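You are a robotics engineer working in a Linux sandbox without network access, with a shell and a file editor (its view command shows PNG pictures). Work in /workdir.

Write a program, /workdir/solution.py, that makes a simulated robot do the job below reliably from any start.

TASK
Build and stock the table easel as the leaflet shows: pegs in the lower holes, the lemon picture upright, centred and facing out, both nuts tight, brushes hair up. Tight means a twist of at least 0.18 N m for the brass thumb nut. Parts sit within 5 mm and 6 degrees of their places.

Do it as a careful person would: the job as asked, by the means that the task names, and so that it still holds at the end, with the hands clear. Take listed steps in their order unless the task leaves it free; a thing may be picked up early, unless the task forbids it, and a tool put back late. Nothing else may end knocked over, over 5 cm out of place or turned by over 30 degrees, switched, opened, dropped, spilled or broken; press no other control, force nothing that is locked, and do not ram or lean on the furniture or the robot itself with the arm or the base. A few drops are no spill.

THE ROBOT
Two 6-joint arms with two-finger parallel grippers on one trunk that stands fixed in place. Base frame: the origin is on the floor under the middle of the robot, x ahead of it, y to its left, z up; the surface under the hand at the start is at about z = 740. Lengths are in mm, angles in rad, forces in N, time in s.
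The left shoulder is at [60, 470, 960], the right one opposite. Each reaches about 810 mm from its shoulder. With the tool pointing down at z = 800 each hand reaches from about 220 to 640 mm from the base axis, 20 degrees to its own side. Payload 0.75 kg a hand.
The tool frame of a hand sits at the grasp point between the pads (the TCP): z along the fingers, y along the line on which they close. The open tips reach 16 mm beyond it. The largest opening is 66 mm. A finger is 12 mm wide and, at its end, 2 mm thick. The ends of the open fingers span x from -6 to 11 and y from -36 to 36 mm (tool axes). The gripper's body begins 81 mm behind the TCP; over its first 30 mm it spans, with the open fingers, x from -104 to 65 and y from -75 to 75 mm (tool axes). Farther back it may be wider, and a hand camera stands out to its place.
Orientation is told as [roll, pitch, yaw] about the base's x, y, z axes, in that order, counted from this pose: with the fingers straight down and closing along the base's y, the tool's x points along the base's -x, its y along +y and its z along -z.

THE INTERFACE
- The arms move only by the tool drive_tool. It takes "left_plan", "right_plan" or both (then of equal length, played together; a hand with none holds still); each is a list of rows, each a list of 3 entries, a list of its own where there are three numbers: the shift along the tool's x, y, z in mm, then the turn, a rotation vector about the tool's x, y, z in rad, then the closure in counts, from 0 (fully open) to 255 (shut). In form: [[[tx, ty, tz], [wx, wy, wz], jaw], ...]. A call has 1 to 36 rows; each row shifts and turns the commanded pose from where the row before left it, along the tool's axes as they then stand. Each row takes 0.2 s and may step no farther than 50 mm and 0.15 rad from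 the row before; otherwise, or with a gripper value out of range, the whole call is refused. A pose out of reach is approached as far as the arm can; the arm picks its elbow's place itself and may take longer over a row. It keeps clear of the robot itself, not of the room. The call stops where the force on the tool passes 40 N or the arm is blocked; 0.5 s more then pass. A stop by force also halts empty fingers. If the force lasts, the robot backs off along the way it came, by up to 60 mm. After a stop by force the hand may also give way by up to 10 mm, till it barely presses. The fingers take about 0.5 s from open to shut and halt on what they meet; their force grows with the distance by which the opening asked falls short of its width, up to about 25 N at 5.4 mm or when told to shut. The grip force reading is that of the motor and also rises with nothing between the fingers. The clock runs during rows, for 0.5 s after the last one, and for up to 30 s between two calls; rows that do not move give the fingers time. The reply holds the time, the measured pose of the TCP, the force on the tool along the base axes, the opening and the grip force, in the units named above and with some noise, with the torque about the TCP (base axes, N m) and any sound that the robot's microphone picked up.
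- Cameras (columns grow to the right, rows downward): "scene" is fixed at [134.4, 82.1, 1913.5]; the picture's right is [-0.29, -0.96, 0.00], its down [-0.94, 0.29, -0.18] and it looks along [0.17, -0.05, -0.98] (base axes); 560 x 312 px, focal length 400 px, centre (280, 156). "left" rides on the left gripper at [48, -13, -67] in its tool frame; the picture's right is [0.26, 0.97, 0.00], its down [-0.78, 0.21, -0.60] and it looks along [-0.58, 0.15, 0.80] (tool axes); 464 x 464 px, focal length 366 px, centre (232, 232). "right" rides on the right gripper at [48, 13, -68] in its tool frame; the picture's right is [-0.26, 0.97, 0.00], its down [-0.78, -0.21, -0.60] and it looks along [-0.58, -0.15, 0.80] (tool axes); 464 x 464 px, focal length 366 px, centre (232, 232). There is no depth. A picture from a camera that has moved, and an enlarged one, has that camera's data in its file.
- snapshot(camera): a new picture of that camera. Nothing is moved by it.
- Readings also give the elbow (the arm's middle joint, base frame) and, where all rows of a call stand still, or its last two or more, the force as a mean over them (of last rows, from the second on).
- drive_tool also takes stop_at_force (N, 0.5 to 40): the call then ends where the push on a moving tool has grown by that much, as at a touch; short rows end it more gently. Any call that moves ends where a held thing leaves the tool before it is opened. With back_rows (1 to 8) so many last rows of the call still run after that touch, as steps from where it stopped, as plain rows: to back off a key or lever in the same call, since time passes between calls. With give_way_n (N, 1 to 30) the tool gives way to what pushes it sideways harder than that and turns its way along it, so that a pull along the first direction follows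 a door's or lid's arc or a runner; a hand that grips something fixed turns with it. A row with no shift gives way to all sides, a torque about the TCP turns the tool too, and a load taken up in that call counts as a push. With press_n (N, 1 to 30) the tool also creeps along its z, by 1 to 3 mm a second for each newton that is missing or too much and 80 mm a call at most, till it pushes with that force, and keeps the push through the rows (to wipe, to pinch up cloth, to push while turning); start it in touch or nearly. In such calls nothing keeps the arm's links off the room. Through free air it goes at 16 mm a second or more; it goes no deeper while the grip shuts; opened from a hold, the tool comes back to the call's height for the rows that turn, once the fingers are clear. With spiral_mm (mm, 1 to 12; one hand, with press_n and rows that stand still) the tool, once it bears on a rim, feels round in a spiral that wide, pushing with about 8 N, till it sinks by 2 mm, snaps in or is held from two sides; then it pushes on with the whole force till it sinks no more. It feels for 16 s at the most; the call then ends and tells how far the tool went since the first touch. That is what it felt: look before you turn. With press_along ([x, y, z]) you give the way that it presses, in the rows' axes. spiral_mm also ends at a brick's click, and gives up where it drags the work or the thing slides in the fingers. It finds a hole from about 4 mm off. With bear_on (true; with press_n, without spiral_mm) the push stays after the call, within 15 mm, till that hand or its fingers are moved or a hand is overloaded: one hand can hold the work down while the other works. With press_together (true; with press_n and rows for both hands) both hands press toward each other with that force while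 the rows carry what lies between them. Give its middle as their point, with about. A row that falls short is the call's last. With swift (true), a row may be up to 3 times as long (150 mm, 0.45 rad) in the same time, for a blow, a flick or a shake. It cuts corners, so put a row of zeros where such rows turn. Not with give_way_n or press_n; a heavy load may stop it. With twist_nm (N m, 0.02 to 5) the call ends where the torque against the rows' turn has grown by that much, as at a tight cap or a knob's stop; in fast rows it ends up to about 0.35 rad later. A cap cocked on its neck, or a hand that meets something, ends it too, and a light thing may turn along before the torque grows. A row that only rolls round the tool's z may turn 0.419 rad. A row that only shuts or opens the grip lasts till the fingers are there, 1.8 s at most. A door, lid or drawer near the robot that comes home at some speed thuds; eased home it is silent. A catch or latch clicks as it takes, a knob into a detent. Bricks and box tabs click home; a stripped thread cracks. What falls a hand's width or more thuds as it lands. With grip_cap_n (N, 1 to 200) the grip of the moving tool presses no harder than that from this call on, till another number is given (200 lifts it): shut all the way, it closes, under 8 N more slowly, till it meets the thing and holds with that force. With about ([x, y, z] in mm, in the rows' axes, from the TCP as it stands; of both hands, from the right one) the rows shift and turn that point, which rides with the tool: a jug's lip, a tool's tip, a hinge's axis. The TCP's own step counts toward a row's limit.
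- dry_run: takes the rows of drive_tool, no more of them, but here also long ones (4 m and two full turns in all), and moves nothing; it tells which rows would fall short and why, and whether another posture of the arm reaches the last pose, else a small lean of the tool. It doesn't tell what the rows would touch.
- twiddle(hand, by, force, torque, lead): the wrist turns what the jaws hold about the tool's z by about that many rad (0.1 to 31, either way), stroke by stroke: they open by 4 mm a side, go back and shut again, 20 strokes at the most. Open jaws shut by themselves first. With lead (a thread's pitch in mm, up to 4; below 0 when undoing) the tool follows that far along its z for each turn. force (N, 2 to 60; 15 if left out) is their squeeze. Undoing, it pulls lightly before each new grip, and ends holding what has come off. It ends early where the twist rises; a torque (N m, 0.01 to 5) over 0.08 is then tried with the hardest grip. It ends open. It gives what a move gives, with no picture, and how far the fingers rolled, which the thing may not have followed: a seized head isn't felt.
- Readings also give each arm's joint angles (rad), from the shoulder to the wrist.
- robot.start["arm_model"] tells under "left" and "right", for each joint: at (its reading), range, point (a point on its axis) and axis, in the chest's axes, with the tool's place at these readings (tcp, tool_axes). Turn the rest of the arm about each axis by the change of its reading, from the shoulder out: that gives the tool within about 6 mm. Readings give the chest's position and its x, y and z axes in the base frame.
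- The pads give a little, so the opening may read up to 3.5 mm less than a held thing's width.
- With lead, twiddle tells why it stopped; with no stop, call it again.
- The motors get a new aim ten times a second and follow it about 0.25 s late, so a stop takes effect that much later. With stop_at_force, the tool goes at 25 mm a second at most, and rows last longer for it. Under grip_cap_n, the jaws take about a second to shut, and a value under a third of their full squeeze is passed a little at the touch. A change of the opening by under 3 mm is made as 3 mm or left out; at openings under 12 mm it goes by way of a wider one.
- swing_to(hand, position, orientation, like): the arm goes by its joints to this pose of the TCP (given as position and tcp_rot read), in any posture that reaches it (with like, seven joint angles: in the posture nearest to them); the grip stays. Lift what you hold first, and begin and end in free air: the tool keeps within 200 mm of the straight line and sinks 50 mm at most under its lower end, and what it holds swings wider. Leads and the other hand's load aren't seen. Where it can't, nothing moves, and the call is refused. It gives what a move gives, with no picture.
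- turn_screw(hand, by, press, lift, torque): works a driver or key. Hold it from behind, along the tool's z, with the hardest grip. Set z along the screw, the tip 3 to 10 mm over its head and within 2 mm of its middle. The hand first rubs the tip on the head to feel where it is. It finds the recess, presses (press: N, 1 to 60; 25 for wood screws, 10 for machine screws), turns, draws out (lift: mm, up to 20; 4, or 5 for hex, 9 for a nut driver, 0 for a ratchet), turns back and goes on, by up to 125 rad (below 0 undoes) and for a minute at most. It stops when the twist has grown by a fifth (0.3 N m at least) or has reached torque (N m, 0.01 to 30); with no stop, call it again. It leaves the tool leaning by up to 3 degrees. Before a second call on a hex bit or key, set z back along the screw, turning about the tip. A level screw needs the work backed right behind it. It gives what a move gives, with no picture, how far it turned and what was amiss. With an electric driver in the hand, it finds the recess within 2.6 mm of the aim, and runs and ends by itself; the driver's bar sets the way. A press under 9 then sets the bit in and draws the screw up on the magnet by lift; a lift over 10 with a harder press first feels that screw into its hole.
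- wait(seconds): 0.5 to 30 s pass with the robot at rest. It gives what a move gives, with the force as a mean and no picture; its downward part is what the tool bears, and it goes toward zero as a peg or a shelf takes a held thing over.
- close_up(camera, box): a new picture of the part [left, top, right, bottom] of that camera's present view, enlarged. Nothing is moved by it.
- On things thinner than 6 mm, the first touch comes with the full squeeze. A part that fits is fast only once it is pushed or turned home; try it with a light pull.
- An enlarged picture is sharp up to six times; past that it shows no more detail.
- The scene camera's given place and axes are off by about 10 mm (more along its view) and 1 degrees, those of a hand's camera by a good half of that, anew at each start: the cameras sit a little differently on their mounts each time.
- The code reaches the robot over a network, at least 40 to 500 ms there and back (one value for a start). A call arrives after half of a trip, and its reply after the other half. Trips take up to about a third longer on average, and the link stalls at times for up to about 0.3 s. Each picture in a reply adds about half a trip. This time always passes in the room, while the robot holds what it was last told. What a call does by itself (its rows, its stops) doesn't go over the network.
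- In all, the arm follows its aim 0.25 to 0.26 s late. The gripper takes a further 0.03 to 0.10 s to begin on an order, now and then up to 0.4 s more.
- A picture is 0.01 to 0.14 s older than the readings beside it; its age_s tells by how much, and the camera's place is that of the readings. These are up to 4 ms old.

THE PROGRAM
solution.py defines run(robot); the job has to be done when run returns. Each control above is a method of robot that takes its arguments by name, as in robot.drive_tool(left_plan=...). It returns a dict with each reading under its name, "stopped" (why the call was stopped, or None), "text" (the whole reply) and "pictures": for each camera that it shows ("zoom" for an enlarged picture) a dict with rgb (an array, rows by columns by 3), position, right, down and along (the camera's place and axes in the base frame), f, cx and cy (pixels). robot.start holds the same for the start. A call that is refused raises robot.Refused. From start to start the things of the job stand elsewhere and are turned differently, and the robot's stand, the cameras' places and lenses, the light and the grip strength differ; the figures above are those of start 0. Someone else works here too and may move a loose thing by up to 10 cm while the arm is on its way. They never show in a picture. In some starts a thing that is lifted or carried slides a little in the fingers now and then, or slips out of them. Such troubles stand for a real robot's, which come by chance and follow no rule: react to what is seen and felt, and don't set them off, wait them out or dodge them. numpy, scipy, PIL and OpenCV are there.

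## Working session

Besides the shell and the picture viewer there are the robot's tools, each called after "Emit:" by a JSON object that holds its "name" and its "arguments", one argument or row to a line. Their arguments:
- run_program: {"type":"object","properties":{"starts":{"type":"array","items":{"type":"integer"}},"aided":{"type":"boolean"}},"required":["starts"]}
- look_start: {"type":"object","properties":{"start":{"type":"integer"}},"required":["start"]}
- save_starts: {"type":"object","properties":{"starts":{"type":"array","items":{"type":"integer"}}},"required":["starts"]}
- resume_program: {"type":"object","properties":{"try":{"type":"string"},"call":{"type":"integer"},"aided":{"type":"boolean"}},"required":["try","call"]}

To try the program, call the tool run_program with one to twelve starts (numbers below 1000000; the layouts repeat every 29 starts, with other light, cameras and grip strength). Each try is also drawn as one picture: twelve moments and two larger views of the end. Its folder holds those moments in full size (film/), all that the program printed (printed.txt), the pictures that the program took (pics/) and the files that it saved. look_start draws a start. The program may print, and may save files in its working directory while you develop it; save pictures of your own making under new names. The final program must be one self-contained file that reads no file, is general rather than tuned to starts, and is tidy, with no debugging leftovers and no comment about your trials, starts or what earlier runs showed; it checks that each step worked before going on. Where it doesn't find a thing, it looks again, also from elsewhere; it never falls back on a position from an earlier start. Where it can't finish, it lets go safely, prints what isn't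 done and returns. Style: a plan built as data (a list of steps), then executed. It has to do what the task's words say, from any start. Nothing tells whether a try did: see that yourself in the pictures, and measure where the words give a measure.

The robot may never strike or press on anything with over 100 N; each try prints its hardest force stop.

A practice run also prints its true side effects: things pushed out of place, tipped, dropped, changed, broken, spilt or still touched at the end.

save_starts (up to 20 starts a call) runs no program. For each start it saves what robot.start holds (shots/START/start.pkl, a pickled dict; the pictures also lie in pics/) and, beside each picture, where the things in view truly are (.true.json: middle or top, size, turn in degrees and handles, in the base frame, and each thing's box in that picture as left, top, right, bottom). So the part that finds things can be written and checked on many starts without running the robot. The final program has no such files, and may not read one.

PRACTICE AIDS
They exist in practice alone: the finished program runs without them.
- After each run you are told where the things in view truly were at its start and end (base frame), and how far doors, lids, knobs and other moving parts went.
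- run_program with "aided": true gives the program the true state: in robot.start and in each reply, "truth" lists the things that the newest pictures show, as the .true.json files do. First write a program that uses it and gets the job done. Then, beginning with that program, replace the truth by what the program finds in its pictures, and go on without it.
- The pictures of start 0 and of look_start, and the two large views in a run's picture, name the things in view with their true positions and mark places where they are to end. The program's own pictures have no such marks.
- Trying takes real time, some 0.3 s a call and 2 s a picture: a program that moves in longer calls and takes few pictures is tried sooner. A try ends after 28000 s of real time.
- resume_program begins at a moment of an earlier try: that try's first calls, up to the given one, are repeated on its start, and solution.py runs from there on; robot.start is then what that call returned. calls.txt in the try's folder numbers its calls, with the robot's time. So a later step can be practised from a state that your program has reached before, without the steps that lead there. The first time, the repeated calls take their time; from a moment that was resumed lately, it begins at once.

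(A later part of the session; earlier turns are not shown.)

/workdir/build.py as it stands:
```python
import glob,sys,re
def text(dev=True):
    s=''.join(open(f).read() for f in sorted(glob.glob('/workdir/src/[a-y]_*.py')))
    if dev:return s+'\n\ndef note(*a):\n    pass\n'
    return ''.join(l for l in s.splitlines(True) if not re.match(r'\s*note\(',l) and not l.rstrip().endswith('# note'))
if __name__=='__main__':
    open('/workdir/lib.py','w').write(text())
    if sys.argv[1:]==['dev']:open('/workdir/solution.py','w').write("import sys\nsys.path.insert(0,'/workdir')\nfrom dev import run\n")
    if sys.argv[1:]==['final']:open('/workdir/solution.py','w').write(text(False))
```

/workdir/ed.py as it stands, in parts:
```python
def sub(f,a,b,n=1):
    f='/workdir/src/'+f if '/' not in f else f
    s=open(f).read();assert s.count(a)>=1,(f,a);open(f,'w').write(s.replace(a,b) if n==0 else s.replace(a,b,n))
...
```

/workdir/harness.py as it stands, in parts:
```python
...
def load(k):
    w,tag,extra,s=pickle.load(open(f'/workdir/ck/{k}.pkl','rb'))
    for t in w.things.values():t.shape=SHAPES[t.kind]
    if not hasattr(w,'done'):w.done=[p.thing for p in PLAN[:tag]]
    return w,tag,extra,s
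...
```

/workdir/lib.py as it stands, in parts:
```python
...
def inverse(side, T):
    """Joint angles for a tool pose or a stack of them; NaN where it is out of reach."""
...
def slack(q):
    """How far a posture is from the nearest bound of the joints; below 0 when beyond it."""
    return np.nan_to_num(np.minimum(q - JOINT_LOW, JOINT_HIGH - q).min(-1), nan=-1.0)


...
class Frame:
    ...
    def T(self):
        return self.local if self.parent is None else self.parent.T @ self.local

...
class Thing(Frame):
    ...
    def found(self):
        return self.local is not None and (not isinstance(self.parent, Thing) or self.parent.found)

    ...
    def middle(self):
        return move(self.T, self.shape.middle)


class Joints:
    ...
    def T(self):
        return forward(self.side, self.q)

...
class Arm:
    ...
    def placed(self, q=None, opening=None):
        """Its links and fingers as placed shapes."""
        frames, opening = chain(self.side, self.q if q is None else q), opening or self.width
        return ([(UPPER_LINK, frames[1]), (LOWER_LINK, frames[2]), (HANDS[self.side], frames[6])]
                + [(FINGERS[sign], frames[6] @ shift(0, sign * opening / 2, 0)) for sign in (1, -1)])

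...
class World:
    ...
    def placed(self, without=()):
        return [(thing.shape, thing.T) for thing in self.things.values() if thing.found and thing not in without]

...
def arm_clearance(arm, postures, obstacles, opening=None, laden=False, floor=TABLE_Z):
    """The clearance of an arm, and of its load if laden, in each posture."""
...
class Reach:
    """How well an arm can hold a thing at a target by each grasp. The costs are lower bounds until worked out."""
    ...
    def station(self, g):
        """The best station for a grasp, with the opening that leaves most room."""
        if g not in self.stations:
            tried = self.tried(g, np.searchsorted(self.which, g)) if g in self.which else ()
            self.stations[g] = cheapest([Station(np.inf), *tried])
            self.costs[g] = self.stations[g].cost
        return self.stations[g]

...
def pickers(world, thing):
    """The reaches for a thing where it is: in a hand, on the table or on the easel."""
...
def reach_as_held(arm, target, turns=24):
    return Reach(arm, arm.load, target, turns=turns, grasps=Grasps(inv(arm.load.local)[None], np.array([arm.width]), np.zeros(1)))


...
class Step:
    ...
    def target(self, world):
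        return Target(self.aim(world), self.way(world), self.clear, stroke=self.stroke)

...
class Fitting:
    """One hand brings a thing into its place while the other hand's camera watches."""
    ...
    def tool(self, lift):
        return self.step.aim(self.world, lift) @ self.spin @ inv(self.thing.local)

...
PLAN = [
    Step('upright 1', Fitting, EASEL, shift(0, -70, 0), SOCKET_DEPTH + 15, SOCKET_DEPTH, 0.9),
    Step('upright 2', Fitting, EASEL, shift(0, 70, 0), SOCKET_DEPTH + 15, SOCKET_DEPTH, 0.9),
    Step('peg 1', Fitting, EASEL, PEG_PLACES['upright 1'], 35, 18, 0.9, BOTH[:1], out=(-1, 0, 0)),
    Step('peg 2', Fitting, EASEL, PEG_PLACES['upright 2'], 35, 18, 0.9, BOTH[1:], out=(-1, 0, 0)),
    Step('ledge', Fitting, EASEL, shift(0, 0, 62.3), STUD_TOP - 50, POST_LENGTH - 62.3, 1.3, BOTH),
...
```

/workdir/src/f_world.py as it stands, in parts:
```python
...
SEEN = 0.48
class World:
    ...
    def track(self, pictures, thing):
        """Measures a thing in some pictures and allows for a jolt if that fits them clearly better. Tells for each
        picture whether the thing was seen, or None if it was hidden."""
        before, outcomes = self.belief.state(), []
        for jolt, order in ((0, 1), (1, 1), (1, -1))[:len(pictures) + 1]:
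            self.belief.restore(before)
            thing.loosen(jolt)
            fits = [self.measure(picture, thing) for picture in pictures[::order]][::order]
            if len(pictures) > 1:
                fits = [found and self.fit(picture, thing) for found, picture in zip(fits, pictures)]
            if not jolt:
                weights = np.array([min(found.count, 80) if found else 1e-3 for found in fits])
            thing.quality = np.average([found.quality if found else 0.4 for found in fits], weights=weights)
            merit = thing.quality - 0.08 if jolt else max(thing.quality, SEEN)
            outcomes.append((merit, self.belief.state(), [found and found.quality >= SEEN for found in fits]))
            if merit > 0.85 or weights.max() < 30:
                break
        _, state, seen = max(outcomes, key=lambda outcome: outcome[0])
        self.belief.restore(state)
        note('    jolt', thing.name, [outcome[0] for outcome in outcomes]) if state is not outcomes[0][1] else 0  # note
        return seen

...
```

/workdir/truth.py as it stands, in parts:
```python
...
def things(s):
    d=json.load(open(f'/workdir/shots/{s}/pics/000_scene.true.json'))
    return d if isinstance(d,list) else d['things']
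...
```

```bash
cd /workdir; cat src/b_shapes.py src/d_belief.py
```

```text
# ---------------------------------------------------------------- solid models

# Brightness and two hues of each colour (see tone), counted from the table's, and how much they vary.
COLOURS = {
    'table': ((0, 0, 0), (0.18, 0.05, 0.05)),
    'wood': ((0.13, 0.36, 0.29), (0.2, 0.1, 0.1)),
    'dark': ((-0.23, 0.44, 0.19), (0.13, 0.1, 0.09)),
    'white': ((0.25, 0.16, -0.08), (0.17, 0.06, 0.1)),
    'brass': ((0, 0.33, 0.7), (0.22, 0.14, 0.3)),
    'yellow': ((0.12, 0.38, 1.0), (0.2, 0.14, 0.26)),
    'green': ((-0.12, -0.22, 0.27), (0.2, 0.12, 0.1)),
    'teal': ((-0.25, -0.39, -0.46), (0.25, 0.16, 0.15)),
    'red': ((-0.13, 0.95, 0.4), (0.2, 0.25, 0.16)),
    'blue': ((-0.08, -0.05, -0.65), (0.2, 0.15, 0.22)),
    'print': ((0.15, 0.2, 0.15), (0.3, 0.15, 0.45)),
    'hair': ((-0.25, 0.65, 0.65), (0.18, 0.2, 0.25)),
    'black': ((-0.4, 0.16, -0.11), (0.2, 0.06, 0.08))}
PAINTS = {colour: k for k, colour in enumerate(COLOURS)}
TONES, TONE_SPREADS = np.array(list(COLOURS.values()), np.float32).transpose(1, 0, 2)


def box(xs, ys, zs):
    return np.array(list(itertools.product(xs, ys, zs)), float)


def lathe(profile, at=(0, 0), count=24):
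    """Points of a turned shape from (height, radius) pairs."""
    angle = np.arange(count) * 2 * np.pi / count
    ring = np.c_[np.cos(angle), np.sin(angle)]
    return np.vstack([np.c_[at + radius * 1.005 * ring, np.full(count, z)] for z, radius in profile])


class Solid:
    """The convex hull of some points, less its holes."""

    def __init__(self, points, colour='black', holes=()):
        self.points, self.colour = np.array(points, float), colour
        self.holes = [Solid(hole) for hole in holes]
        hull = ConvexHull(self.points)
        planes, self.triangles = hull.equations, hull.simplices
        first = np.unique(np.round(planes, 4) + 0.0, axis=0, return_index=True)[1]
        self.normals, self.offsets = planes[first, :3], planes[first, 3]
        edges = np.array([(*np.delete(corners, k), i, j) for i, corners in enumerate(hull.simplices)
                          for k, j in enumerate(hull.neighbors[i])
                          if i < j and planes[i, :3] @ planes[j, :3] < 0.99999])
        self.edges, self.faces = self.points[edges[:, :2]], planes[edges[:, 2:], :3]
        self.sharp = np.sum(self.faces[:, 0] * self.faces[:, 1], 1) < 0.6
        self.low, self.high = self.points.min(0), self.points.max(0)
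        self.middle = (self.low + self.high) / 2
        self.radius = norm(self.points - self.middle).max()

    def span(self, origin, rays):
        """Where rays enter and leave the hull, and the face that they enter by."""
        slope = rays @ self.normals.T
        slope[np.abs(slope) < 1e-9] = 1e-9
        reach = -(self.normals @ origin + self.offsets) / slope
        entry = np.where(slope < 0, reach, -1e9)
        return entry.max(1), np.where(slope > 0, reach, 1e9).min(1), entry.argmax(1)

    def distance(self, points):
        """A lower bound of the points' distances from the hull; below 0 inside."""
        beyond = np.maximum(self.low - points, points - self.high)
        outside = np.where(beyond.max(1) > 0, norm(np.maximum(beyond, 0)), -1e9)
        return np.maximum((points @ self.normals.T + self.offsets).max(1), outside)

    def skin(self, spacing):
        """Points spread over the hull."""
        patches = []
        for corners in self.points[self.triangles]:
            count = int(2 * norm(corners - np.roll(corners, 1, 0)).max() / spacing) + 1
            a, b = np.triu_indices(count + 1)
            patches.append(np.c_[a, b - a, count - b] @ corners / count)
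        points = np.vstack([self.points] + patches)
        return points[np.unique(np.floor(points / spacing + 0.37), axis=0, return_index=True)[1]]


class Shape:
    """Solids that move together. Its symmetry about z is 1, 2 or, for a turned shape, 0."""

    def __init__(self, solids, symmetry=1):
        self.solids, self.symmetry, self.colour = solids, symmetry, solids[0].colour
        self.points = np.vstack([solid.points for solid in solids])
        self.low, self.high = self.points.min(0), self.points.max(0)
        self.middle = (self.low + self.high) / 2
        self.radius = norm(self.points - self.middle).max()

    def skin(self, spacing):
        return np.vstack([solid.skin(spacing) for solid in self.solids])


def symmetries(shape, count):
    count = shape.symmetry or count
    return hinge(2, np.arange(count) * 2 * np.pi / count)


# The easel's frame leans back. Its origin is midway between the floors of the sockets, its z along the posts.
PLATE_Z, TRAY_Z, SOCKET_DEPTH = 18.0, 38.0, 32.5
EASEL = shift(10.2, 50, 51.4) @ turn(Y, np.radians(8.3)) @ shift(0, 0, -SOCKET_DEPTH)
POSTS = {'upright 1': -70.0, 'upright 2': 70.0}
WELLS = {'yellow': (-52, -100), 'green': (-52, -150), 'teal': (1, -125), 'red': (55, -100), 'blue': (55, -150)}
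POST_LENGTH, STUD_TOP, PEG_HOLE, HOLDER_FLOOR = 235.3, 261.0, 55.3, 6.0


def base_shape():
    def disc(well, radius):
        return lathe([(TRAY_Z, radius), (TRAY_Z + 0.1, radius)], WELLS[well])

    radii = {'yellow': 15.65, 'green': 15.65, 'teal': 23.65, 'red': 5.45, 'blue': 5.45}
    sockets = [move(EASEL, box((-7.4, 7.4), (y - 11.4, y + 11.4), (0, SOCKET_DEPTH))) for y in POSTS.values()]
    wells = [lathe([(PLATE_Z + 1, radii[name]), (TRAY_Z, radii[name])], at) for name, at in WELLS.items()]
    rings = [Solid(disc(name, radii[name] + 5.6), name, [disc(name, radii[name] + 0.8)]) for name in WELLS if name != 'teal']
    return Shape([Solid(box((-75, 75), (-175, 175), (3.8, PLATE_Z - 0.3)), 'wood'),
                  Solid(move(EASEL, box((-18.8, 18.8), (-100, 100), (-10, SOCKET_DEPTH))), 'wood', sockets),
                  Solid(box((-74, 74), (-174, -76.1), (PLATE_Z - 0.5, TRAY_Z)), 'wood', wells)] + rings)


def upright_shape():
    wood = np.vstack([box((-7, 7), (-11, 11), (1.4, POST_LENGTH - 1.4)), box((-5.4, 5.4), (-9.4, 9.4), (0, POST_LENGTH))])
    bores = [lathe([(-7, 4.35), (7, 4.35)], (z, 0))[:, ::-1] for z in (PEG_HOLE, PEG_HOLE + 40)]
    stud = lathe([(POST_LENGTH, 2.9), (STUD_TOP, 2.9)], count=16)
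    return Shape([Solid(wood, 'wood', bores), Solid(stud, 'brass')], 2)


def slots(zs):
    return [box((-8, 8), (y - 12, y + 12), zs) for y in (-70, 70)]


def turned(*pieces):
    return Shape([Solid(lathe(profile), colour, [lathe(bore) for bore in bores])
                  for colour, profile, *bores in pieces], 0)


def pot_shape(colour):
    return turned((colour, [(0, 14), (0.8, 14.9), (29.7, 15)]), (colour, [(29.7, 15.9), (38.8, 15.9), (40, 14.9)]))


def brush_shape(colour):
    """Its bright ferrule mirrors the table."""
    return turned((colour, [(0, 3), (25, 4), (60, 5.2), (88, 5.9), (95.5, 5.8)]), ('table', [(95.5, 5.8), (132, 4.3)]),
                  ('hair', [(132, 4.2), (137, 4.7), (144, 3.2), (150.5, 0.5)]))


SHAPES = {
    'base': base_shape(),
    'leaflet': Shape([Solid(np.vstack([box((-73, -71), (-210, 210), (0,)), box((71, 73), (-210, 210), (266,))]), 'white')]),
    'canvas': Shape([Solid(box((-8, 8), (-90, 90), (0, 130)), 'white')]),
    'holder': Shape([Solid(box((-29.5, 29.5), (-59.5, 59.5), (0, HOLDER_FLOOR)), 'white')]
                    + [Solid(box(xs, (-60, 60), (0, 24)), 'white') for xs in ((-30, -8.7), (8.7, 30))], 2),
    'rack': Shape([Solid(box((-30, 30), (-85, 85), (0, 24)), 'white',
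                         [lathe([(4, 4.5), (24, 4.5)], (0, y)) for y in (-60, -20, 20, 60)])], 2),
    'ledge': Shape([Solid(box((-36, 16), (-105, 105), (0, 13.8)), 'wood', slots((0, 13.8))),
                    Solid(box((-36, -29), (-105, 105), (13.8, 20.5)), 'wood')]),
    'upright': upright_shape(),
    'rail': Shape([Solid(box((-12, 12), (-92, 92), (0, 13.8)), 'wood',
                         [lathe([(0, 4), (13.8, 4)], (0, y)) for y in (-70, 70)])], 2),
    'clamp': Shape([Solid(box((-32.8, 16), (-95, 95), (8, 19.6)), 'dark', slots((8, 19.6)))]
                   + [Solid(box(xs, (-45, 45), (0, 8)), 'dark') for xs in ((-32.8, -26.5), (10, 16))]),
    'cup': turned(('teal', [(0, 21), (56, 25.1)], [(3, 19.2), (56, 23.1)])),
    'yellow pot': pot_shape('yellow'),
    'green pot': pot_shape('green'),
    'red brush': brush_shape('red'),
    'blue brush': brush_shape('blue'),
    'nut': turned(('brass', [(5, 13), (15.2, 13), (16, 12.5)], [(5, 3.3), (16, 3.3)]),
                  ('brass', [(0, 8.8), (5, 8.8)], [(0, 3.3), (5, 3.3)])),
    'peg': turned(('dark', [(18, 7), (45, 7), (46, 6.2)]), ('dark', [(0, 2.6), (1.3, 3.9), (18, 3.9)])),
}
CANVAS_IN_HOLDER = Shape(SHAPES['canvas'].solids
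                         + [Solid(solid.points - HOLDER_FLOOR * Z, 'white') for solid in SHAPES['holder'].solids], 2)

PAD = np.array([3.7, 0.0, 8.0])
WIDEST = 66.0
FINGER_TIP = np.array([(x, y, 16) for x in (-1.5, 9) for y in (0, 1.5)]
                      + [(x, y, -10) for x in (-12, 16.5) for y in (2.5, 13)], float)
FINGER_ROOT = np.vstack([FINGER_TIP[4:], box((-24, 27), (5.5, 26), (-42,)), box((-31, 33), (7, 28), (-56,)),
                         box((-22, 25), (8, 28), (-78,))])
MOUNT = np.array([(x, y, z) for y in (-23, 23)
                  for x, z in ((-108, -97), (-118, -120), (-75, -143), (-40, -139), (-40, -113), (-62, -111))], float)


def hand_pieces(side):
    """The hulls of a gripper without its fingers, in the tool frame."""
    return [box((-23, 24), (-77, 77), (-105, -76)), box((20, 62), (-30 * side, 0), (-98, -74)),
            box((-42, 14), (-23, 23), (-140, -88)), MOUNT, box((-32, 32), (-32, 32), (-225, -140))]


def swollen(points, by):
    return (points[:, None] + by * np.vstack([np.eye(3), -np.eye(3)])).reshape(-1, 3)


FINGERS = {sign: Shape([Solid(swollen(piece, 1.2) * (1, sign, 1)) for piece in (FINGER_TIP, FINGER_ROOT)])
           for sign in (1, -1)}
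HANDS = {side: Shape([Solid(piece) for piece in hand_pieces(side)]) for side in SIDES.values()}
UPPER_LINK = Shape([Solid(box((-35, 35), (-50, 50), (-50, 335))), Solid(box((0, 95), (-50, 50), (265, 335))),
                    Solid(box((-70, 70), (-70, 70), (-70, 50)))])
LOWER_LINK = Shape([Solid(box((-32, 32), (-42, 42), (-30, FOREARM)))])


# ---------------------------------------------------------------- what is believed of the world

class Filter:
    """The joint covariance of all small errors. Its members keep the best guesses themselves."""
    SIZE = 180

    def __init__(self):
        self.P, self.members, self.used = np.zeros((self.SIZE, self.SIZE)), [], 0

    def enrol(self, member, count):
        member.slot = slice(self.used, self.used + count)
        self.used += count
        self.members.append(member)

    def reset(self, slot, covariance):
        self.P[slot], self.P[:, slot] = 0, 0
        self.P[slot, slot] = covariance

    def state(self):
        return self.P.copy(), [vars(member).copy() for member in self.members]

    def restore(self, state):
        self.P = state[0].copy()
        for member, saved in zip(self.members, state[1]):
            vars(member).update(saved)

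    def spread(self, G):
        return G @ self.P @ G.T + np.diag([0.04] * 3 + [0.0004] * 3) ** 2

    def correct(self, G, step):
        change = self.P @ G.T @ np.linalg.solve(self.spread(G), step)
        for member in self.members:
            member.absorb(change[member.slot])

    def narrowed(self, G, information):
        link = self.P @ G.T
        P = self.P - link @ np.linalg.solve(np.eye(6) + information @ self.spread(G), information) @ link.T
        return (P + P.T) / 2


class Frame:
    """A pose that is known roughly, in the base frame or riding on a parent."""

    def __init__(self, belief, name):
        self.belief, self.name, self.parent, self.local = belief, name, None, None
        belief.enrol(self, 6)

    @property
    def T(self):
        return self.local if self.parent is None else self.parent.T @ self.local

    def absorb(self, change):
        if self.local is not None:
            self.local = nudge(self.local, change)

    def slopes(self):
        """Its twist in the base frame for each error that the filter holds."""
        J = np.zeros((6, Filter.SIZE)) if self.parent is None else self.parent.slopes()
        J[:, self.slot] = adjoint(self.T)
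        return J

    def covariance(self, sigmas, pivot):
        """That of shifts and turns along the axes of a pivot, told in its own axes."""
        A = adjoint(inv(self.T) @ pivot)
        return A @ np.diag(np.square(sigmas)) @ A.T

    def put(self, T, sigmas, parent=None, pivot=None):
        self.parent, self.local = parent, T if parent is None else inv(parent.T) @ T
        self.belief.reset(self.slot, self.covariance(sigmas, shift(T[:3, 3]) if pivot is None else pivot))


def doubt(shifted, turned_by):
    return np.array([shifted] * 3 + [turned_by] * 3)


def flat_doubt(shifted, turned_by):
    return np.array([shifted, shifted, 0.15, 0.001, 0.001, turned_by])


def relative(frame, to):
    """How the filter's errors move a frame, in its own axes, as seen from another."""
    return adjoint(inv(frame.T)) @ (frame.slopes() - to.slopes())


class Thing(Frame):
    """A thing of the job or near it; until it is found it has no pose."""

    def __init__(self, belief, name, kind):
        super().__init__(belief, name)
        self.kind, self.shape, self.handled, self.play, self.quality = kind, SHAPES[kind], False, None, None
        self.last_seen = None

    def loosen(self, share=1.0):
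        """Allows that it has moved by a share of its play."""
        play = self.covariance(doubt(2, 0.012), shift(self.middle)) if self.play is None else self.play
        self.belief.P[self.slot, self.slot] += share ** 2 * play

    def lose(self):
        self.last_seen, self.parent, self.local = self.middle, None, None

    @property
    def found(self):
        return self.local is not None and (not isinstance(self.parent, Thing) or self.parent.found)

    @property
    def middle(self):
        return move(self.T, self.shape.middle)


class Joints:
    """An arm's true angles: the readings plus a fixed error, one that drifts with posture, and rounding."""
    FIXED, DRIFT, ROUNDING = np.array([0.02, 0.01, 0.012, 0.045, 0.03, 0.04]), 0.0018, 0.0005

    def __init__(self, belief, side, reading):
        self.belief, self.side, self.reading, self.errors = belief, side, reading, np.zeros((3, 6))
        belief.enrol(self, 18)
        belief.reset(self.slot, np.diag(np.r_[self.FIXED, [self.DRIFT] * 6, [self.ROUNDING] * 6] ** 2))

    @property
    def q(self):
        return self.reading + self.errors.sum(0)

    @property
    def T(self):
        return forward(self.side, self.q)

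    def absorb(self, change):
        self.errors = self.errors + change.reshape(3, 6)

    def slopes(self):
        J = np.zeros((6, Filter.SIZE))
        J[:, self.slot] = np.tile(screws(self.side, self.q), 3)
        return J

    def moved(self, reading):
        kept = np.exp(-norm(reading - self.reading) / 0.6)
        keep, P = np.repeat([1, kept, 0], 6), self.belief.P
        P[self.slot] *= keep[:, None]
        P[:, self.slot] *= keep
        P[self.slot, self.slot] += np.diag(np.repeat([0, self.DRIFT, self.ROUNDING], 6) ** 2 * (1 - keep ** 2))
        self.reading, self.errors = reading, self.errors * keep.reshape(3, 6)
```

```bash
cd /workdir; cat harness.py; cat rp.py; cat mock.py; cat lg.sh; cat ov.py; cat t_plan.py
```

```text
import os
os.environ.setdefault('OMP_NUM_THREADS','1');os.environ.setdefault('OPENBLAS_NUM_THREADS','1')
import pickle,time,glob,traceback,json,resource,lib
from lib import *
np.set_printoptions(precision=2,suppress=True,linewidth=220)
S={'calls':0,'pics':0,'reply':None,'log':None,'rows':0}
def fmt(a):
    if isinstance(a,(float,np.floating)):return '%.2f'%a
    if isinstance(a,(list,tuple)):return '['+' '.join(map(fmt,a))+']'
    if isinstance(a,np.ndarray) and a.ndim==1:return '('+' '.join(map(fmt,a))+')'
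    return '-' if a is None else str(a)
def note(*a):
    if isinstance(a[0],World):return checkpoint(a[0],len(a[0].done))
    print(f"c{S['calls']} p{S['pics']}",*map(fmt,a),file=S['log'],flush=True)
lib.note=note
def key(r):return '%.1f_%s'%(r['time'],'_'.join('%.2f'%x for x in (r['left_joint angles'][0],r['right_joint angles'][0])))
class Counting:
    def __init__(s,robot):s.r=robot;s.start=robot.start;s.Refused=robot.Refused
    def __getattr__(s,n):
        def f(**k):
            r=getattr(s.r,n)(**k);S['calls']+=1;S['pics']+=n in('snapshot','close_up');S['rows']+=len(k.get('left_plan',k.get('right_plan',[])))
            if 'left_joint angles' in r:S['reply']=r
            if r.get('truth'):S['truth']=r['truth']
            if r.get('stopped'):note('STOP',r['stopped'])
            if r.get('sound') or 'sound' in r['text'] or 'hear' in r['text']:note('SOUND',[l for l in r['text'].splitlines() if 'sound' in l or 'hear' in l])
            return r
        return f
def save_rec():
    if S.get('rec'):pickle.dump((S['reckey'],S['rec']),open(f"rec{S['recname']}.pkl",'wb'))
def checkpoint(w,tag,extra=None):
    w.call('wait',seconds=0.5);r=w.robot;w.robot=None
    pickle.dump((w,tag,extra,{k:S[k] for k in('calls','pics','rows')}),open(f"/workdir/ck/{key(S['reply'])}.pkl",'wb'));w.robot=r
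    if 'rec' in S:save_rec();S['rec']=[];S['reckey']=key(S['reply']);S['recname']=S['calls']
    note('CHECKPOINT',tag,'t=%.1f'%S['reply']['time'],key(S['reply']),'rows',S['rows'],'wall %.0f cpu %.0f mb %d'%(time.time()-S['t0'],time.process_time(),resource.getrusage(0).ru_maxrss/1000))
def load(k):
    w,tag,extra,s=pickle.load(open(f'/workdir/ck/{k}.pkl','rb'))
    for t in w.things.values():t.shape=SHAPES[t.kind]
    if not hasattr(w,'done'):w.done=[p.thing for p in PLAN[:tag]]
    return w,tag,extra,s
def begin(robot):
    S['log']=open('log.txt','w');S['t0']=time.time();robot=Counting(robot)
    if robot.start['time']<5:return World(robot),None,None
    k=key(robot.start);t=float(k.split('_')[0])
    ks=[os.path.basename(f)[:-4] for f in glob.glob('/workdir/ck/*_'+k.split('_',1)[1]+'.pkl')]
    w,tag,extra,s=load(min(ks,key=lambda x:abs(float(x.split('_')[0])-t)));w.robot=robot;S['calls']=s['calls'];S['reply']=robot.start
    return w,tag,extra
def overlay(w,picture,things,name):
    im=np.ascontiguousarray(picture.rgb[...,::-1]).copy()
    for t in things:
        if not t.found:continue
        line=outline(picture,picture.camera.T,t.shape,t.T,w.backdrop([t]))
        if line is None:continue
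        e,c=find_edges(picture,line,3)
        for p,ee,cc in zip(line.pixels[::2],e[::2],c[::2]):
            cv2.circle(im,tuple(np.rint(p*8).astype(int)),7,(0,255,0) if cc>.3 and abs(ee)<2*line.grain else (255,0,0) if cc>.3 else (0,0,255),-1,cv2.LINE_AA,3)
    os.makedirs('ov',exist_ok=True);cv2.imwrite(f'ov_{name}.jpg',im)
study0=World.study
def study(w,pictures,things):
    things=list(things)
    if 'rec' in S:S['rec'].append(dict(call=S['calls'],q=[a.joints.reading.copy() for a in w.arms],width=[a.width for a in w.arms],pics=[(p.camera.name,cv2.imencode('.png',p.rgb,[cv2.IMWRITE_PNG_COMPRESSION,1])[1],p.focal,p.centre+0.5) for p in pictures],things=[t.name for t in things],truth=S.get('truth')))
    r=study0(w,pictures,things)
    for k,p in enumerate(pictures):overlay(w,p,things,'%04d'%(S['calls']-len(pictures)+1+k))
    return r
if not os.environ.get('NOOV'):World.study=study
def force(arm):
    r=S['reply'];return np.array(r[arm.name+'_force']),arm.excess()*1000
KIND={'base':'easel base','upright':'easel upright','peg':'ledge peg','ledge':'canvas ledge','canvas':'small lemon canvas','clamp':'canvas clamp','rail':'easel head rail','nut':'brass thumb nut','cup':'teal water cup','yellow pot':'little yellow pot','green pot':'little green pot','red brush':'short red brush','blue brush':'short blue brush','holder':'canvas holder','rack':'peg holder'}
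def true_of(t):
    tr=S.get('truth') or []
    c=[np.array(x['centre'],float) for x in tr if x['name']==KIND.get(t.kind)]
    return min(c,key=lambda p:norm(p-t.middle)) if c else None
import os,sys;os.environ['NOOV']='1'
from harness import *
import harness
S['log']=sys.stdout
def setup(run,call):
    key,rec=pickle.load(open(glob.glob(f'runs/{run}*/rec{call}.pkl')[0],'rb'))
    return load(key)[0],rec
def feed(w,e):
    for a,q,wd in zip(w.arms,e['q'],e['width']):
        if np.abs(q-a.joints.reading).max()>1e-4:a.joints.moved(q)
        a.width=wd
    S['truth']=e['truth'];S['calls']=e['call']
    return [Picture([a.camera for a in w.arms if a.name==p[0]][0],p[1] if p[1].ndim==3 else cv2.imdecode(p[1],1),*p[2:]) for p in e['pics']]
def draw(w,picture,things,around,size=440,pad=30,dots=True):
    px=picture.pixels(move(inv(picture.camera.T)@around.T,around.shape.points));c=(px.min(0)+px.max(0))/2;h=min(np.ptp(px,axis=0).max()/2+pad,190)
    k=size/2/h;M=np.array([[k,0,size/2-k*c[0]],[0,k,size/2-k*c[1]]])
    im=cv2.warpAffine((255*(picture.rgb[...,::-1]/255)**.65).astype(np.uint8),M,(size,size),flags=cv2.INTER_CUBIC)
    for t in things if dots else ():
        line=outline(picture,picture.camera.T,t.shape,t.T,w.backdrop([t]))
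        if line is None:continue
        e,cl=find_edges(picture,line,3)
        for p,ee,cc in zip(line.pixels[::2],e[::2],cl[::2]):
            cv2.circle(im,tuple(np.rint((M@np.r_[p,1])*8).astype(int)),9,(0,255,0) if cc>.3 and abs(ee)<2*line.grain else (255,0,0) if cc>.3 else (0,0,255),-1,cv2.LINE_AA,3)
    cv2.putText(im,str(S['calls']),(4,16),0,.5,(0,255,255));return im
def sheet(ims,cols):
    ims=ims+[ims[0]*0]*(-len(ims)%cols)
    cv2.imwrite('v/a.png',np.vstack([np.hstack(ims[i:i+cols]) for i in range(0,len(ims),cols)]))
"""kinematic mock: finds planning failures and python errors offline"""
import os,sys;os.environ['NOOV']='1'
from harness import *
import harness,t_plan
C=dict(rows=0,calls=0,pics=0,width=20,acts=[])
def call(w,control,**k):
    C['calls']+=1;r={'stopped':None}
    for a in w.arms:
        if a.name+'_plan' in k:
            C['rows']+=len(k[a.name+'_plan']);q=a.q
            for _ in range(4):q=a.sent-a.lag(q)
            a.joints.moved(q);a.width=(C['width'] if 'grip_cap_n' in k else a.width if a.load or a.width==C['width'] else 0) if a.jaw==255 else WIDEST*(1-a.jaw/255)
            a.wrench=np.zeros((2,3))
    return r
def study(w,pictures,things):
    C['pics']+=len(pictures)
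    if 'f' in C and isinstance(C['f'],Centring) and any(a.jaw==255 for a in w.arms):w['canvas'].local=w['canvas'].local@shift(0,-np.clip(C['f'].offset,-2,2),0)
    f=C.get('f')
    if isinstance(f,Tightening) and f.first_lifts:f.nut.local=f.nut.local@shift(0,0,max(.3,f.first_lifts[0]-LEAD*f.turned)-f.lift)
    return {t:[True]*len(pictures) for t in things if t.found}
World.picture=lambda *a:None
def scan(a):C['pics']+=1;return {t:True for t in a.world.things.values() if t.found}
def sweep(w,wanted,around):raise Trouble('unknown')
World.call=call;World.study=study;lib.scan=scan;lib.sweep=sweep
take0=lib.take
def take(thing,carry):
    C['width']=carry.width-1;C['acts'].append(f"{carry.arm.name[0].upper()}{carry.cost:.0f}"+(f'/{carry.pick.lean}' if carry.pick.lean else '')+{'fitted':'','table':'>','aloft':'^'}[carry.target.kind]);take0(thing,carry)
lib.take=take
for cls in (Tightening,Centring):
    def run(f,r=cls.run):
        C['f']=f;C['width']=24.5
        if isinstance(f,Tightening):C['acts'].append(f'{f.arm.name[0].upper()}{f.stroke}')
        else:f.canvas.local=f.canvas.local@shift(0,5*(-1)**N,0)
        r(f)
    cls.run=run
def go(n,first=0,last=99):
    global N;N=n
    S['log']=open(f'v/mock{n}.log','w');w=t_plan.ideal(n);out=[];t0=time.time();C.update(rows=0,calls=0,pics=0);C.pop('f',0)
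    lib.note=lambda *a:None if isinstance(a[0],World) else note(*a)
    for a in w.arms:a.anchor()
    for th in w.things.values():
        if not th.found:th.put(free_places(w,th,4,(-400,400))[0],flat_doubt(.5,.01));out.append('?'+th.name)
    def attempt(name,fn):
        C['acts']=[];t1=time.time();r0=C['rows'];ok=True
        try:fn()
        except Trouble as e:C['acts'].append(f'FAIL({e})');ok=False
        out.append(name+' '+''.join(C['acts'])+(' %ds'%(time.time()-t1) if time.time()-t1>15 else ''));return ok
    if not first:attempt('room',lambda:make_room(w))
    for k,step in enumerate(PLAN[:last]):
        note('STEP',step.thing)
        if k<first or not attempt(step.thing[:3],lambda:(step.skill(w,step).run(),w.done.append(step.thing))):
            for a in w.arms:a.load=None;a.joints.moved(Arm.PARKED);a.anchor()
            th=w[step.thing];w.relocate(th,step.home(w));th.put(th.T,doubt(1,.01),w['base']);w.done.append(step.thing)
    C.pop('f',0);attempt('end',lambda:(inspect(w),let_go(w)))
    print(n,w['base'].T[:2,3],*out,'cpu',round(time.time()-t0),'rows',C['rows'],C['calls'],C['pics'],sep='|',flush=True);return w
if __name__=='__main__':
    for a in sys.argv[1:]:go(*map(int,a.split(':')))
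#!/bin/bash
# lg.sh RUN_startS lo hi [width]: log between calls
awk -v lo=$2 -v hi=$3 '{c=substr($1,2)+0; if(c>=lo&&c<=hi&&$0!~/CHECKPOINT|  found |   jolt /){$2="";print}}' runs/$1/log.txt | sed 's/-0\.00/0/g;s/0\.00/0/g' | cut -c1-${4:-170}
import sys,glob
from mont import mont
fs=sorted(glob.glob(f'/workdir/runs/{sys.argv[1]}*/ov_*.jpg'))
num=lambda f:int(f[-8:-4]);a=sys.argv[2]
if ':' in a:
    lo,hi,*st=map(int,a.split(':'));fs=[f for f in fs if lo<=num(f)<=hi][::st[0] if st else 1]
else:fs=[min(fs,key=lambda f:abs(num(f)-int(k))) for k in a.split(',')]
mont(fs,*map(int,sys.argv[3:]))
import sys,time,pickle,lib
from lib import *
from truth import things
from t_find import KIND
np.set_printoptions(precision=2,suppress=True,linewidth=220)
BASE={0:(464,50),1:(514,100),2:(514,100),3:(514,100),4:(514,100),7:(514,50),8:(514,0),9:(514,150),10:(514,150),14:(514,150),11:(564,50),12:(464,-50),15:(614,50),16:(514,200),5:(564,150),6:(564,150)}
def ideal(n):
    class R: start=pickle.load(open(f'/workdir/shots/{n}/start.pkl','rb'))
    w=World(R);w.surveyed=True;tr=things(n)
    try:tr=tr+[t for t in pickle.load(open(f'/workdir/runs/013_start{n}/pan.pkl','rb'))['truth'] if not any(norm(np.subtract(t['centre'],u['centre']))<3 for u in tr)]
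    except FileNotFoundError:pass
    b=[t['centre'][:2] for t in tr if t['name']=='easel base'];b=b[0] if b else BASE[n]
    for a in w.arms:a.joints.moved(Arm.PARKED)
    w['base'].put(shift(*b,740),flat_doubt(.5,.003));w.table=np.array([(b[0]-275,b[1]-620),(b[0]+380,b[1]+610)],float)
    w['leaflet'].put(shift(b[0]+195,b[1]+280,740),flat_doubt(.5,.003))
    for t in tr:
        k=KIND.get(t['name']);th=[x for x in w.things.values() if x.kind==k and not x.found]
        if not th:continue
        th=th[0];T=shift(t['centre'])@turn(Z,np.radians(t['yaw']+90))@(turn(Y,np.pi/2) if k=='upright' else np.eye(4))@shift(-th.shape.middle)
        th.put(T,flat_doubt(.5,.008),pivot=shift(t['centre']))
    if not w['rack'].found and w['red brush'].found and w['blue brush'].found:
        r,u=w['red brush'].T[:3,3],w['blue brush'].T[:3,3];w['rack'].put(shift(u+(u-r)/2-4*Z)@turn(Z,heading(r-u)+np.pi/2),flat_doubt(.5,.003))
    if w['canvas'].found:w['holder'].put(w['canvas'].T@shift(0,0,-6),flat_doubt(.5,.008),w['canvas'])
    return w
if __name__=='__main__':
  only=[a for a in sys.argv[1:] if not a.isdigit()]
  for n in [int(a) for a in sys.argv[1:] if a.isdigit()]:
    w=ideal(n);out=[];t0=time.time()
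    for step in PLAN:
        name=step.thing;th=w[name];tg=step.target(w);s='';t1=time.time()
        try:
            while th.found and len(s)<30 and (not only or th.kind.split()[-1] in only):
                c=plan_fetch(w,th,tg)
                if c.arm is None:raise Trouble()
                s+=f'{c.arm.name[0].upper()}{c.cost:.1f}/{np.degrees(angle_between(c.pick.tool[:3,2],-Z)):.0f}'+(f'L{c.pick.lean}' if c.pick.lean else '')
                if w['holder'].parent is th:w['holder'].put(w['holder'].T,doubt(1,.01))
                if c.target is tg:break
                for a in w.arms:a.load=None;a.joints.moved(Arm.PARKED)
                if c.target.kind=='aloft':
                    st=c.drop;c.arm.joints.moved(inverse(c.arm.side,st.tool));c.arm.load=th;c.arm.width=c.width;s+='^'
                th.put(c.target.T,doubt(1,.01));s+='>'
        except Trouble:s+='FAIL'
        if w['holder'].parent is th:w['holder'].put(w['holder'].T,doubt(1,.01))
        for a in w.arms:a.load=None;a.joints.moved(Arm.PARKED)
        if s:out.append(name[:3]+' '+s+(' %ds'%(time.time()-t1) if time.time()-t1>10 else ''))
        th.put(tg.T@(turn(Y,.16) if name=='canvas' else np.eye(4)),doubt(1,.01))
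    print(n,w['base'].T[:2,3],*out,round(time.time()-t0),sep='|',flush=True)
```

```bash
cd /workdir; cp -r src src_bak3; cat ed.py; python3 - <<'E'
from ed import *
sub('f_world.py',"[found and found.quality >= SEEN for found in fits]","[found and bool(found.quality >= SEEN) for found in fits]")
E
grep -n "TROUBLE\|STEP\|GAVE" runs/036_start5/log.txt | cut -c1-150 | tail -12; grep -n "STEP ledge" runs/036_start5/log.txt; awk '/STEP ledge/{f=1} f' runs/036_start5/log.txt | grep -v "  found\|jolt" | cut -c1-220 | head -60
```

```text
def sub(f,a,b,n=1):
    f='/workdir/src/'+f if '/' not in f else f
    s=open(f).read();assert s.count(a)>=1,(f,a);open(f,'w').write(s.replace(a,b) if n==0 else s.replace(a,b,n))
def span(f,a,b,new):
    f='/workdir/src/'+f if '/' not in f else f
    s=open(f).read();i=s.index(a);j=s.index(b,i+1) if b else len(s);open(f,'w').write(s[:i]+new+s[j:])
42:c48 p20 STEP upright 1 Fitting
68:c87 p40 STEP upright 2 Fitting
110:c162 p72 STEP peg 1 Fitting
131:c201 p89 STEP peg 2 Fitting
164:c261 p111 STEP ledge Fitting
188:c295 p119 TROUBLE the left arm does not reach there
189:c296 p119 TROUBLE the left arm does not reach there
190:c297 p119 TROUBLE the left arm does not reach there
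191:c298 p119 TROUBLE the left arm does not reach there
192:c299 p119 TROUBLE the left arm does not reach there
193:c300 p119 TROUBLE the left arm does not reach there
194:c301 p119 GAVE UP the ledge could not be put in its place
164:c261 p111 STEP ledge Fitting
c261 p111 STEP ledge Fitting
c261 p111 take ledge left 12.51 lean 0 open 66.00 pad (-9.99 -0.00 9.95) along (0.00 0.00 -1.00) table
c265 p112 hover True 0.96 (0.38 -0.14 -0.11 0.00 0.00 0.00)
c267 p113 near True 0.86 (0.65 -0.29 -0.18 0.00 0.00 0.00)
c271 p113 at (-0.11 -0.82 -0.27 0.00 0.00 0.01)
c272 p113 shut 51.10 52.00 (0.22 -0.48 -0.28 -0.00 0.00 0.01)
c274 p114 held True 0.72 51.10 (0.17 -0.39 0.49 -0.05 0.09 0.35)
c280 p115 down (0.55 -0.17 0.98 -0.00 -0.00 -0.00)
c283 p116 left True 0.95 (-0.08 -0.71 0.20 0.00 -0.00 0.00)
c284 p116 CHECKPOINT 4 t=616.9 616.9_0.03_-0.89 rows 1652 wall 1109 cpu 105 mb 286
c284 p116 take ledge left 7.42 lean 0 open 66.00 pad (-10.01 96.00 11.43) along (-0.00 -0.77 -0.64) fitted
c288 p117   missed base 0.46 1.00 0.01
c288 p117   missed blue brush 0.47 0.95 0.08
c288 p117 hover True 0.95 (0.19 -0.60 -1.91 -0.01 0.00 0.00)
c290 p118 near True 0.91 (0.29 -1.11 -2.07 -0.01 0.00 0.00)
c291 p118 at (-0.55 0.61 0.35 -0.00 -0.00 -0.00)
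c292 p118 shut 51.30 52.00 (0.26 0.76 -0.22 -0.01 -0.00 -0.00)
c294 p119 held True 0.96 51.30 (-0.17 -0.19 -0.25 -0.11 0.03 -0.12)
c295 p119 CHECKPOINT 4 t=637.0 637.0_-0.62_-0.89 rows 1693 wall 1138 cpu 109 mb 286
c295 p119 TROUBLE the left arm does not reach there
c296 p119 TROUBLE the left arm does not reach there
c297 p119 TROUBLE the left arm does not reach there
c298 p119 TROUBLE the left arm does not reach there
c299 p119 TROUBLE the left arm does not reach there
c300 p119 TROUBLE the left arm does not reach there
c301 p119 GAVE UP the ledge could not be put in its place
c305 p120 down (-0.73 -0.87 0.70 0.00 0.00 -0.01)
c308 p121   missed yellow pot 0.44 0.88 0.00
c308 p121 left True 0.87 (-0.90 0.46 0.83 0.00 0.00 -0.01)
c309 p121 END wall 1178 cpu 110
```

```bash
cd /workdir; awk '/STEP ledge/{f=1} f' runs/036_start17/log.txt | grep -v "  found\|jolt" | cut -c1-220 | head -40; echo; awk '/STEP blue brush/{f=1} f' runs/036_start9/log.txt | grep -v "  found\|jolt" | cut -c1-220 | head -30
```

```text
c370 p149 STEP ledge Fitting
c370 p149 take ledge left 10.64 lean 0 open 66.00 pad (-9.99 -0.00 10.04) along (-0.00 -0.00 -1.00) table
c375 p150   missed ledge 0.69 0.56 0.00
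c375 p150 hover True 0.69 (-4.33 1.07 -5.27 -0.01 0.00 -0.00)
c377 p151 near True 0.74 (-4.15 1.82 -4.15 -0.00 0.00 -0.00)
c381 p151 at (-0.30 1.56 -0.94 -0.00 -0.00 -0.00)
c382 p151 shut 51.20 52.00 (-0.94 1.35 -0.94 -0.00 -0.00 -0.00)
c384 p152 held True 0.65 51.20 (-0.59 0.05 -1.88 -0.39 0.19 -0.34)
c389 p153 down (1.56 -1.08 2.35 -0.00 -0.01 0.00)
c392 p154 left True 0.84 (0.69 -0.23 3.86 -0.00 -0.01 0.00)
c393 p154 CHECKPOINT 4 t=830.5 830.5_-0.23_-0.91 rows 2664 wall 1369 cpu 114 mb 289
c394 p154 CHECKPOINT 4 t=832.8 832.8_-0.23_-0.91 rows 2664 wall 1373 cpu 115 mb 289
c395 p154 CHECKPOINT 4 t=835.0 835.0_-0.23_-0.91 rows 2664 wall 1376 cpu 116 mb 289
c396 p154 CHECKPOINT 4 t=837.5 837.5_-0.23_-0.91 rows 2664 wall 1380 cpu 117 mb 289
c397 p154 CHECKPOINT 4 t=839.8 839.8_-0.23_-0.91 rows 2664 wall 1383 cpu 119 mb 289
c398 p154 CHECKPOINT 4 t=842.1 842.1_-0.23_-0.91 rows 2664 wall 1387 cpu 120 mb 289
c399 p154 CHECKPOINT 4 t=844.4 844.4_-0.23_-0.91 rows 2664 wall 1391 cpu 121 mb 289
c399 p154 TROUBLE the ledge could not be got hold of
c400 p154 CHECKPOINT 4 t=846.7 846.7_-0.23_-0.91 rows 2664 wall 1394 cpu 122 mb 289
c401 p154 CHECKPOINT 4 t=849.0 849.0_-0.23_-0.91 rows 2664 wall 1397 cpu 123 mb 289
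c402 p154 CHECKPOINT 4 t=851.1 851.1_-0.23_-0.91 rows 2664 wall 1400 cpu 124 mb 289
c403 p154 CHECKPOINT 4 t=853.3 853.3_-0.23_-0.91 rows 2664 wall 1403 cpu 125 mb 289
c404 p154 CHECKPOINT 4 t=855.6 855.6_-0.23_-0.91 rows 2664 wall 1407 cpu 127 mb 289
c405 p154 CHECKPOINT 4 t=857.8 857.8_-0.23_-0.91 rows 2664 wall 1410 cpu 128 mb 289
c406 p154 CHECKPOINT 4 t=859.9 859.9_-0.23_-0.91 rows 2664 wall 1413 cpu 129 mb 289
c406 p154 TROUBLE the ledge could not be got hold of
c407 p154 CHECKPOINT 4 t=862.0 862.0_-0.23_-0.92 rows 2664 wall 1416 cpu 130 mb 289
c408 p154 CHECKPOINT 4 t=864.3 864.3_-0.23_-0.92 rows 2664 wall 1419 cpu 131 mb 289
c409 p154 CHECKPOINT 4 t=866.6 866.6_-0.23_-0.92 rows 2664 wall 1422 cpu 132 mb 289
c410 p154 CHECKPOINT 4 t=868.9 868.9_-0.23_-0.92 rows 2664 wall 1425 cpu 133 mb 289
c411 p154 CHECKPOINT 4 t=871.2 871.2_-0.23_-0.92 rows 2664 wall 1429 cpu 135 mb 289
c412 p154 CHECKPOINT 4 t=873.6 873.6_-0.23_-0.92 rows 2664 wall 1433 cpu 136 mb 289
c413 p154 CHECKPOINT 4 t=875.9 875.9_-0.23_-0.92 rows 2664 wall 1437 cpu 137 mb 289
c413 p154 TROUBLE the ledge could not be got hold of
c414 p154 CHECKPOINT 4 t=878.1 878.1_-0.23_-0.92 rows 2664 wall 1440 cpu 138 mb 289
c415 p154 CHECKPOINT 4 t=880.4 880.4_-0.23_-0.92 rows 2664 wall 1444 cpu 139 mb 289
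c416 p154 CHECKPOINT 4 t=882.7 882.7_-0.23_-0.92 rows 2664 wall 1447 cpu 140 mb 289
c417 p154 CHECKPOINT 4 t=885.0 885.0_-0.23_-0.92 rows 2664 wall 1450 cpu 142 mb 289
c418 p154 CHECKPOINT 4 t=887.3 887.3_-0.23_-0.92 rows 2664 wall 1454 cpu 143 mb 289
c419 p154 CHECKPOINT 4 t=889.7 889.7_-0.23_-0.92 rows 2664 wall 1458 cpu 144 mb 289

c1275 p479 STEP blue brush Fitting
c1275 p479 take blue brush right 0.59 lean 0 open 39.00 pad (0.00 -0.00 80.00) along (0.17 -0.62 -0.77) fitted
c1281 p480 hover True 0.75 (0.02 -0.03 -0.04 -0.00 0.00 -0.00)
c1283 p481 near True 0.85 (0.00 -0.03 -0.04 -0.00 0.00 -0.00)
c1286 p481 at (-0.71 0.37 0.32 -0.00 -0.00 -0.00)
c1287 p481 shut 7.80 11.00 (0.46 -0.16 0.46 0.00 0.00 0.00)
c1289 p482 held True 0.63 7.80 (0.95 1.78 -0.46 0.67 3.65 -0.52)
c1290 p482 CHECKPOINT 17 t=2961.2 2961.2_-0.90_0.29 rows 9251 wall 4026 cpu 252 mb 288
c1290 p482 TROUBLE the blue brush cannot be brought there as it is held
c1291 p482 TROUBLE the blue brush cannot be brought there as it is held
c1292 p482 TROUBLE the blue brush cannot be brought there as it is held
c1293 p482 TROUBLE the blue brush cannot be brought there as it is held
c1294 p482 TROUBLE the blue brush cannot be brought there as it is held
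c1295 p482 TROUBLE the blue brush cannot be brought there as it is held
c1296 p482 GAVE UP the blue brush could not be put in its place
c1298 p482 END wall 4045 cpu 258
```

```bash
cd /workdir; python3 build.py; cat > t_a.py <<'E'
from rp import *
w=load('2961.2_-0.90_0.29')[0]
arm=w.arms[1];th=arm.load;step=PLAN[-1];tg=step.target(w)
print(th.name,th.T,w['base'].T[:3,3],[(t.name,t.middle) for t in w.things.values()])
r=reach_as_held(arm,tg);print(r.costs,r.strain)
print(r.station(0))
obst=w.placed([th])
if len(r.which):
  for k in np.flatnonzero(r.strain[0]<np.inf):
    print(k,[(t.name,round(float(arm_clearance(arm,r.postures[0,k],[(t.shape,t.T)],arm.width).min()),1)) for t in w.things.values() if t is not th and arm_clearance(arm,r.postures[0,k],[(t.shape,t.T)],arm.width).min()<8])
E
OMP_NUM_THREADS=1 python3 t_a.py
```

```text
blue brush [[  -0.79   -0.61    0.01  475.22]
 [   0.61   -0.79    0.06 -257.18]
 [  -0.03    0.05    1.    780.66]
 [   0.      0.      0.      1.  ]] [515.58 150.85 739.58] [('base', array([515.64, 150.89, 768.54])), ('leaflet', array([715.03, 437.64, 871.86])), ('canvas', array([530.37, 202.84, 900.  ])), ('holder', array([ 629.35, -166.22,  750.75])), ('rack', array([ 476.51, -232.43,  752.02])), ('ledge', array([523.44, 201.28, 831.76])), ('upright 1', array([543.47, 130.31, 888.13])), ('upright 2', array([543.84, 270.59, 887.69])), ('rail', array([564.33, 201.85, 997.82])), ('clamp', array([549.2 , 200.65, 965.02])), ('cup', array([516.69,  25.84, 787.57])), ('yellow pot', array([463.96,  51.53, 780.11])), ('green pot', array([463.65,   1.53, 780.29])), ('red brush', array([570.83,  51.22, 834.34])), ('blue brush', array([ 475.71, -252.41,  855.76])), ('nut 1', array([ 566.05,  131.13, 1012.55])), ('nut 2', array([ 566.53,  270.98, 1012.54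])), ('peg 1', array([518.25, 130.14, 815.71])), ('peg 2', array([518.15, 270.68, 815.3 ]))]
[0.41] [[ inf  inf  inf  inf  inf  inf 0.97 0.41 0.53 0.61 1.71  inf  inf  inf  inf  inf  inf  inf  inf  inf  inf  inf  inf  inf]]
Station(cost=inf, tool=None, opening=0.0, lean=0.0)
6 []
7 []
8 []
9 []
10 []
```

```bash
cd /workdir; cat > t_b.py <<'E'
from rp import *
w=load('637.0_-0.62_-0.89')[0]
arm=w.arms[0];th=arm.load;step=PLAN[4];tg=step.target(w)
r=reach_as_held(arm,tg);print(r.costs,r.strain)
st=r.station(0);print(st)
print(slack(r.postures))
f=Fitting(w,step)
for l in np.linspace(0,step.clear,6):print(l,slack(inverse(1,f.tool(l))),inverse(1,f.tool(l)))
w=load('832.8_-0.23_-0.91')[0]
print([(t.name,t.middle.round()) for t in w.things.values()],w.table)
th=w['ledge'];print(th.T,th.parent);tg=step.target(w)
for s in pickers(w,th):
    print(s.arm.name,len(s.which),np.sort([s.station(g).cost for g in s.which])[:10])
for a in w.arms:
    s=Reach(a,th,tg);print(s.arm.name,len(s.which),np.sort([s.station(g).cost for g in s.which])[:10])
E
OMP_NUM_THREADS=1 python3 t_b.py
```

```text
[2.5] [[2.5]]
Station(cost=np.float64(2.819773712297791), tool=array([[ -0.11,   0.99,  -0.1 , 568.93],
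       [  0.64,  -0.01,  -0.77, 301.5 ],
       [ -0.76,  -0.15,  -0.63, 839.39],
       [  0.  ,   0.  ,   0.  ,   1.  ]]), opening=np.float64(66.0), lean=np.int64(0))
[[[0.32 0.31 0.3  0.29 0.29 0.32 0.35 0.36 0.3  0.24 0.16 0.04]]]
0.0 0.2885007492847953 [ 0.03  0.86  1.21  0.92  1.33 -1.83]
42.2 0.33602023645368684 [ 0.03  0.81  1.15  0.9   1.4  -1.75]
84.4 0.36685742119887155 [ 0.03  0.78  1.06  0.89  1.48 -1.65]
126.60000000000001 0.2897931548022876 [ 0.03  0.77  0.94  0.88  1.56 -1.55]
168.8 0.1843708570561413 [ 0.03  0.81  0.73  0.89  1.67 -1.41]
211.0 -0.09095492808183309 [ 0.02  0.95  0.33  0.92  1.83 -1.2 ]
[('base', array([514., 103., 767.])), ('leaflet', array([761., 459., 873.])), ('canvas', array([ 649., -214.,  810.])), ('holder', array([ 649., -214.,  751.])), ('rack', array([ 481., -282.,  752.])), ('ledge', array([551., 573., 746.])), ('upright 1', array([543.,  82., 887.])), ('upright 2', array([542., 223., 886.])), ('rail', array([503., 440., 744.])), ('clamp', array([339., 124., 749.])), ('cup', array([ 375., -270.,  769.])), ('yellow pot', array([ 304., -359.,  760.])), ('green pot', array([382., -13., 760.])), ('red brush', array([ 491., -341.,  819.])), ('blue brush', array([ 484., -302.,  819.])), ('nut 1', array([294., -28., 747.])), ('nut 2', array([ 318., -173.,  748.])), ('peg 1', array([517.,  83., 814.])), ('peg 2', array([516., 223., 813.]))] [[ 205.01 -519.4 ]
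 [ 964.67  738.39]]
[[  0.59  -0.81   0.   556.7 ]
 [  0.81   0.59   0.01 580.68]
 [ -0.01   0.     1.   736.15]
 [  0.     0.     0.     1.  ]] None
left 8 [inf inf inf inf inf inf inf inf]
right 0 []
left 164 [0.11 0.17 0.19 0.22 0.24 0.32 0.47 0.51 1.11 1.14]
right 0 []
```

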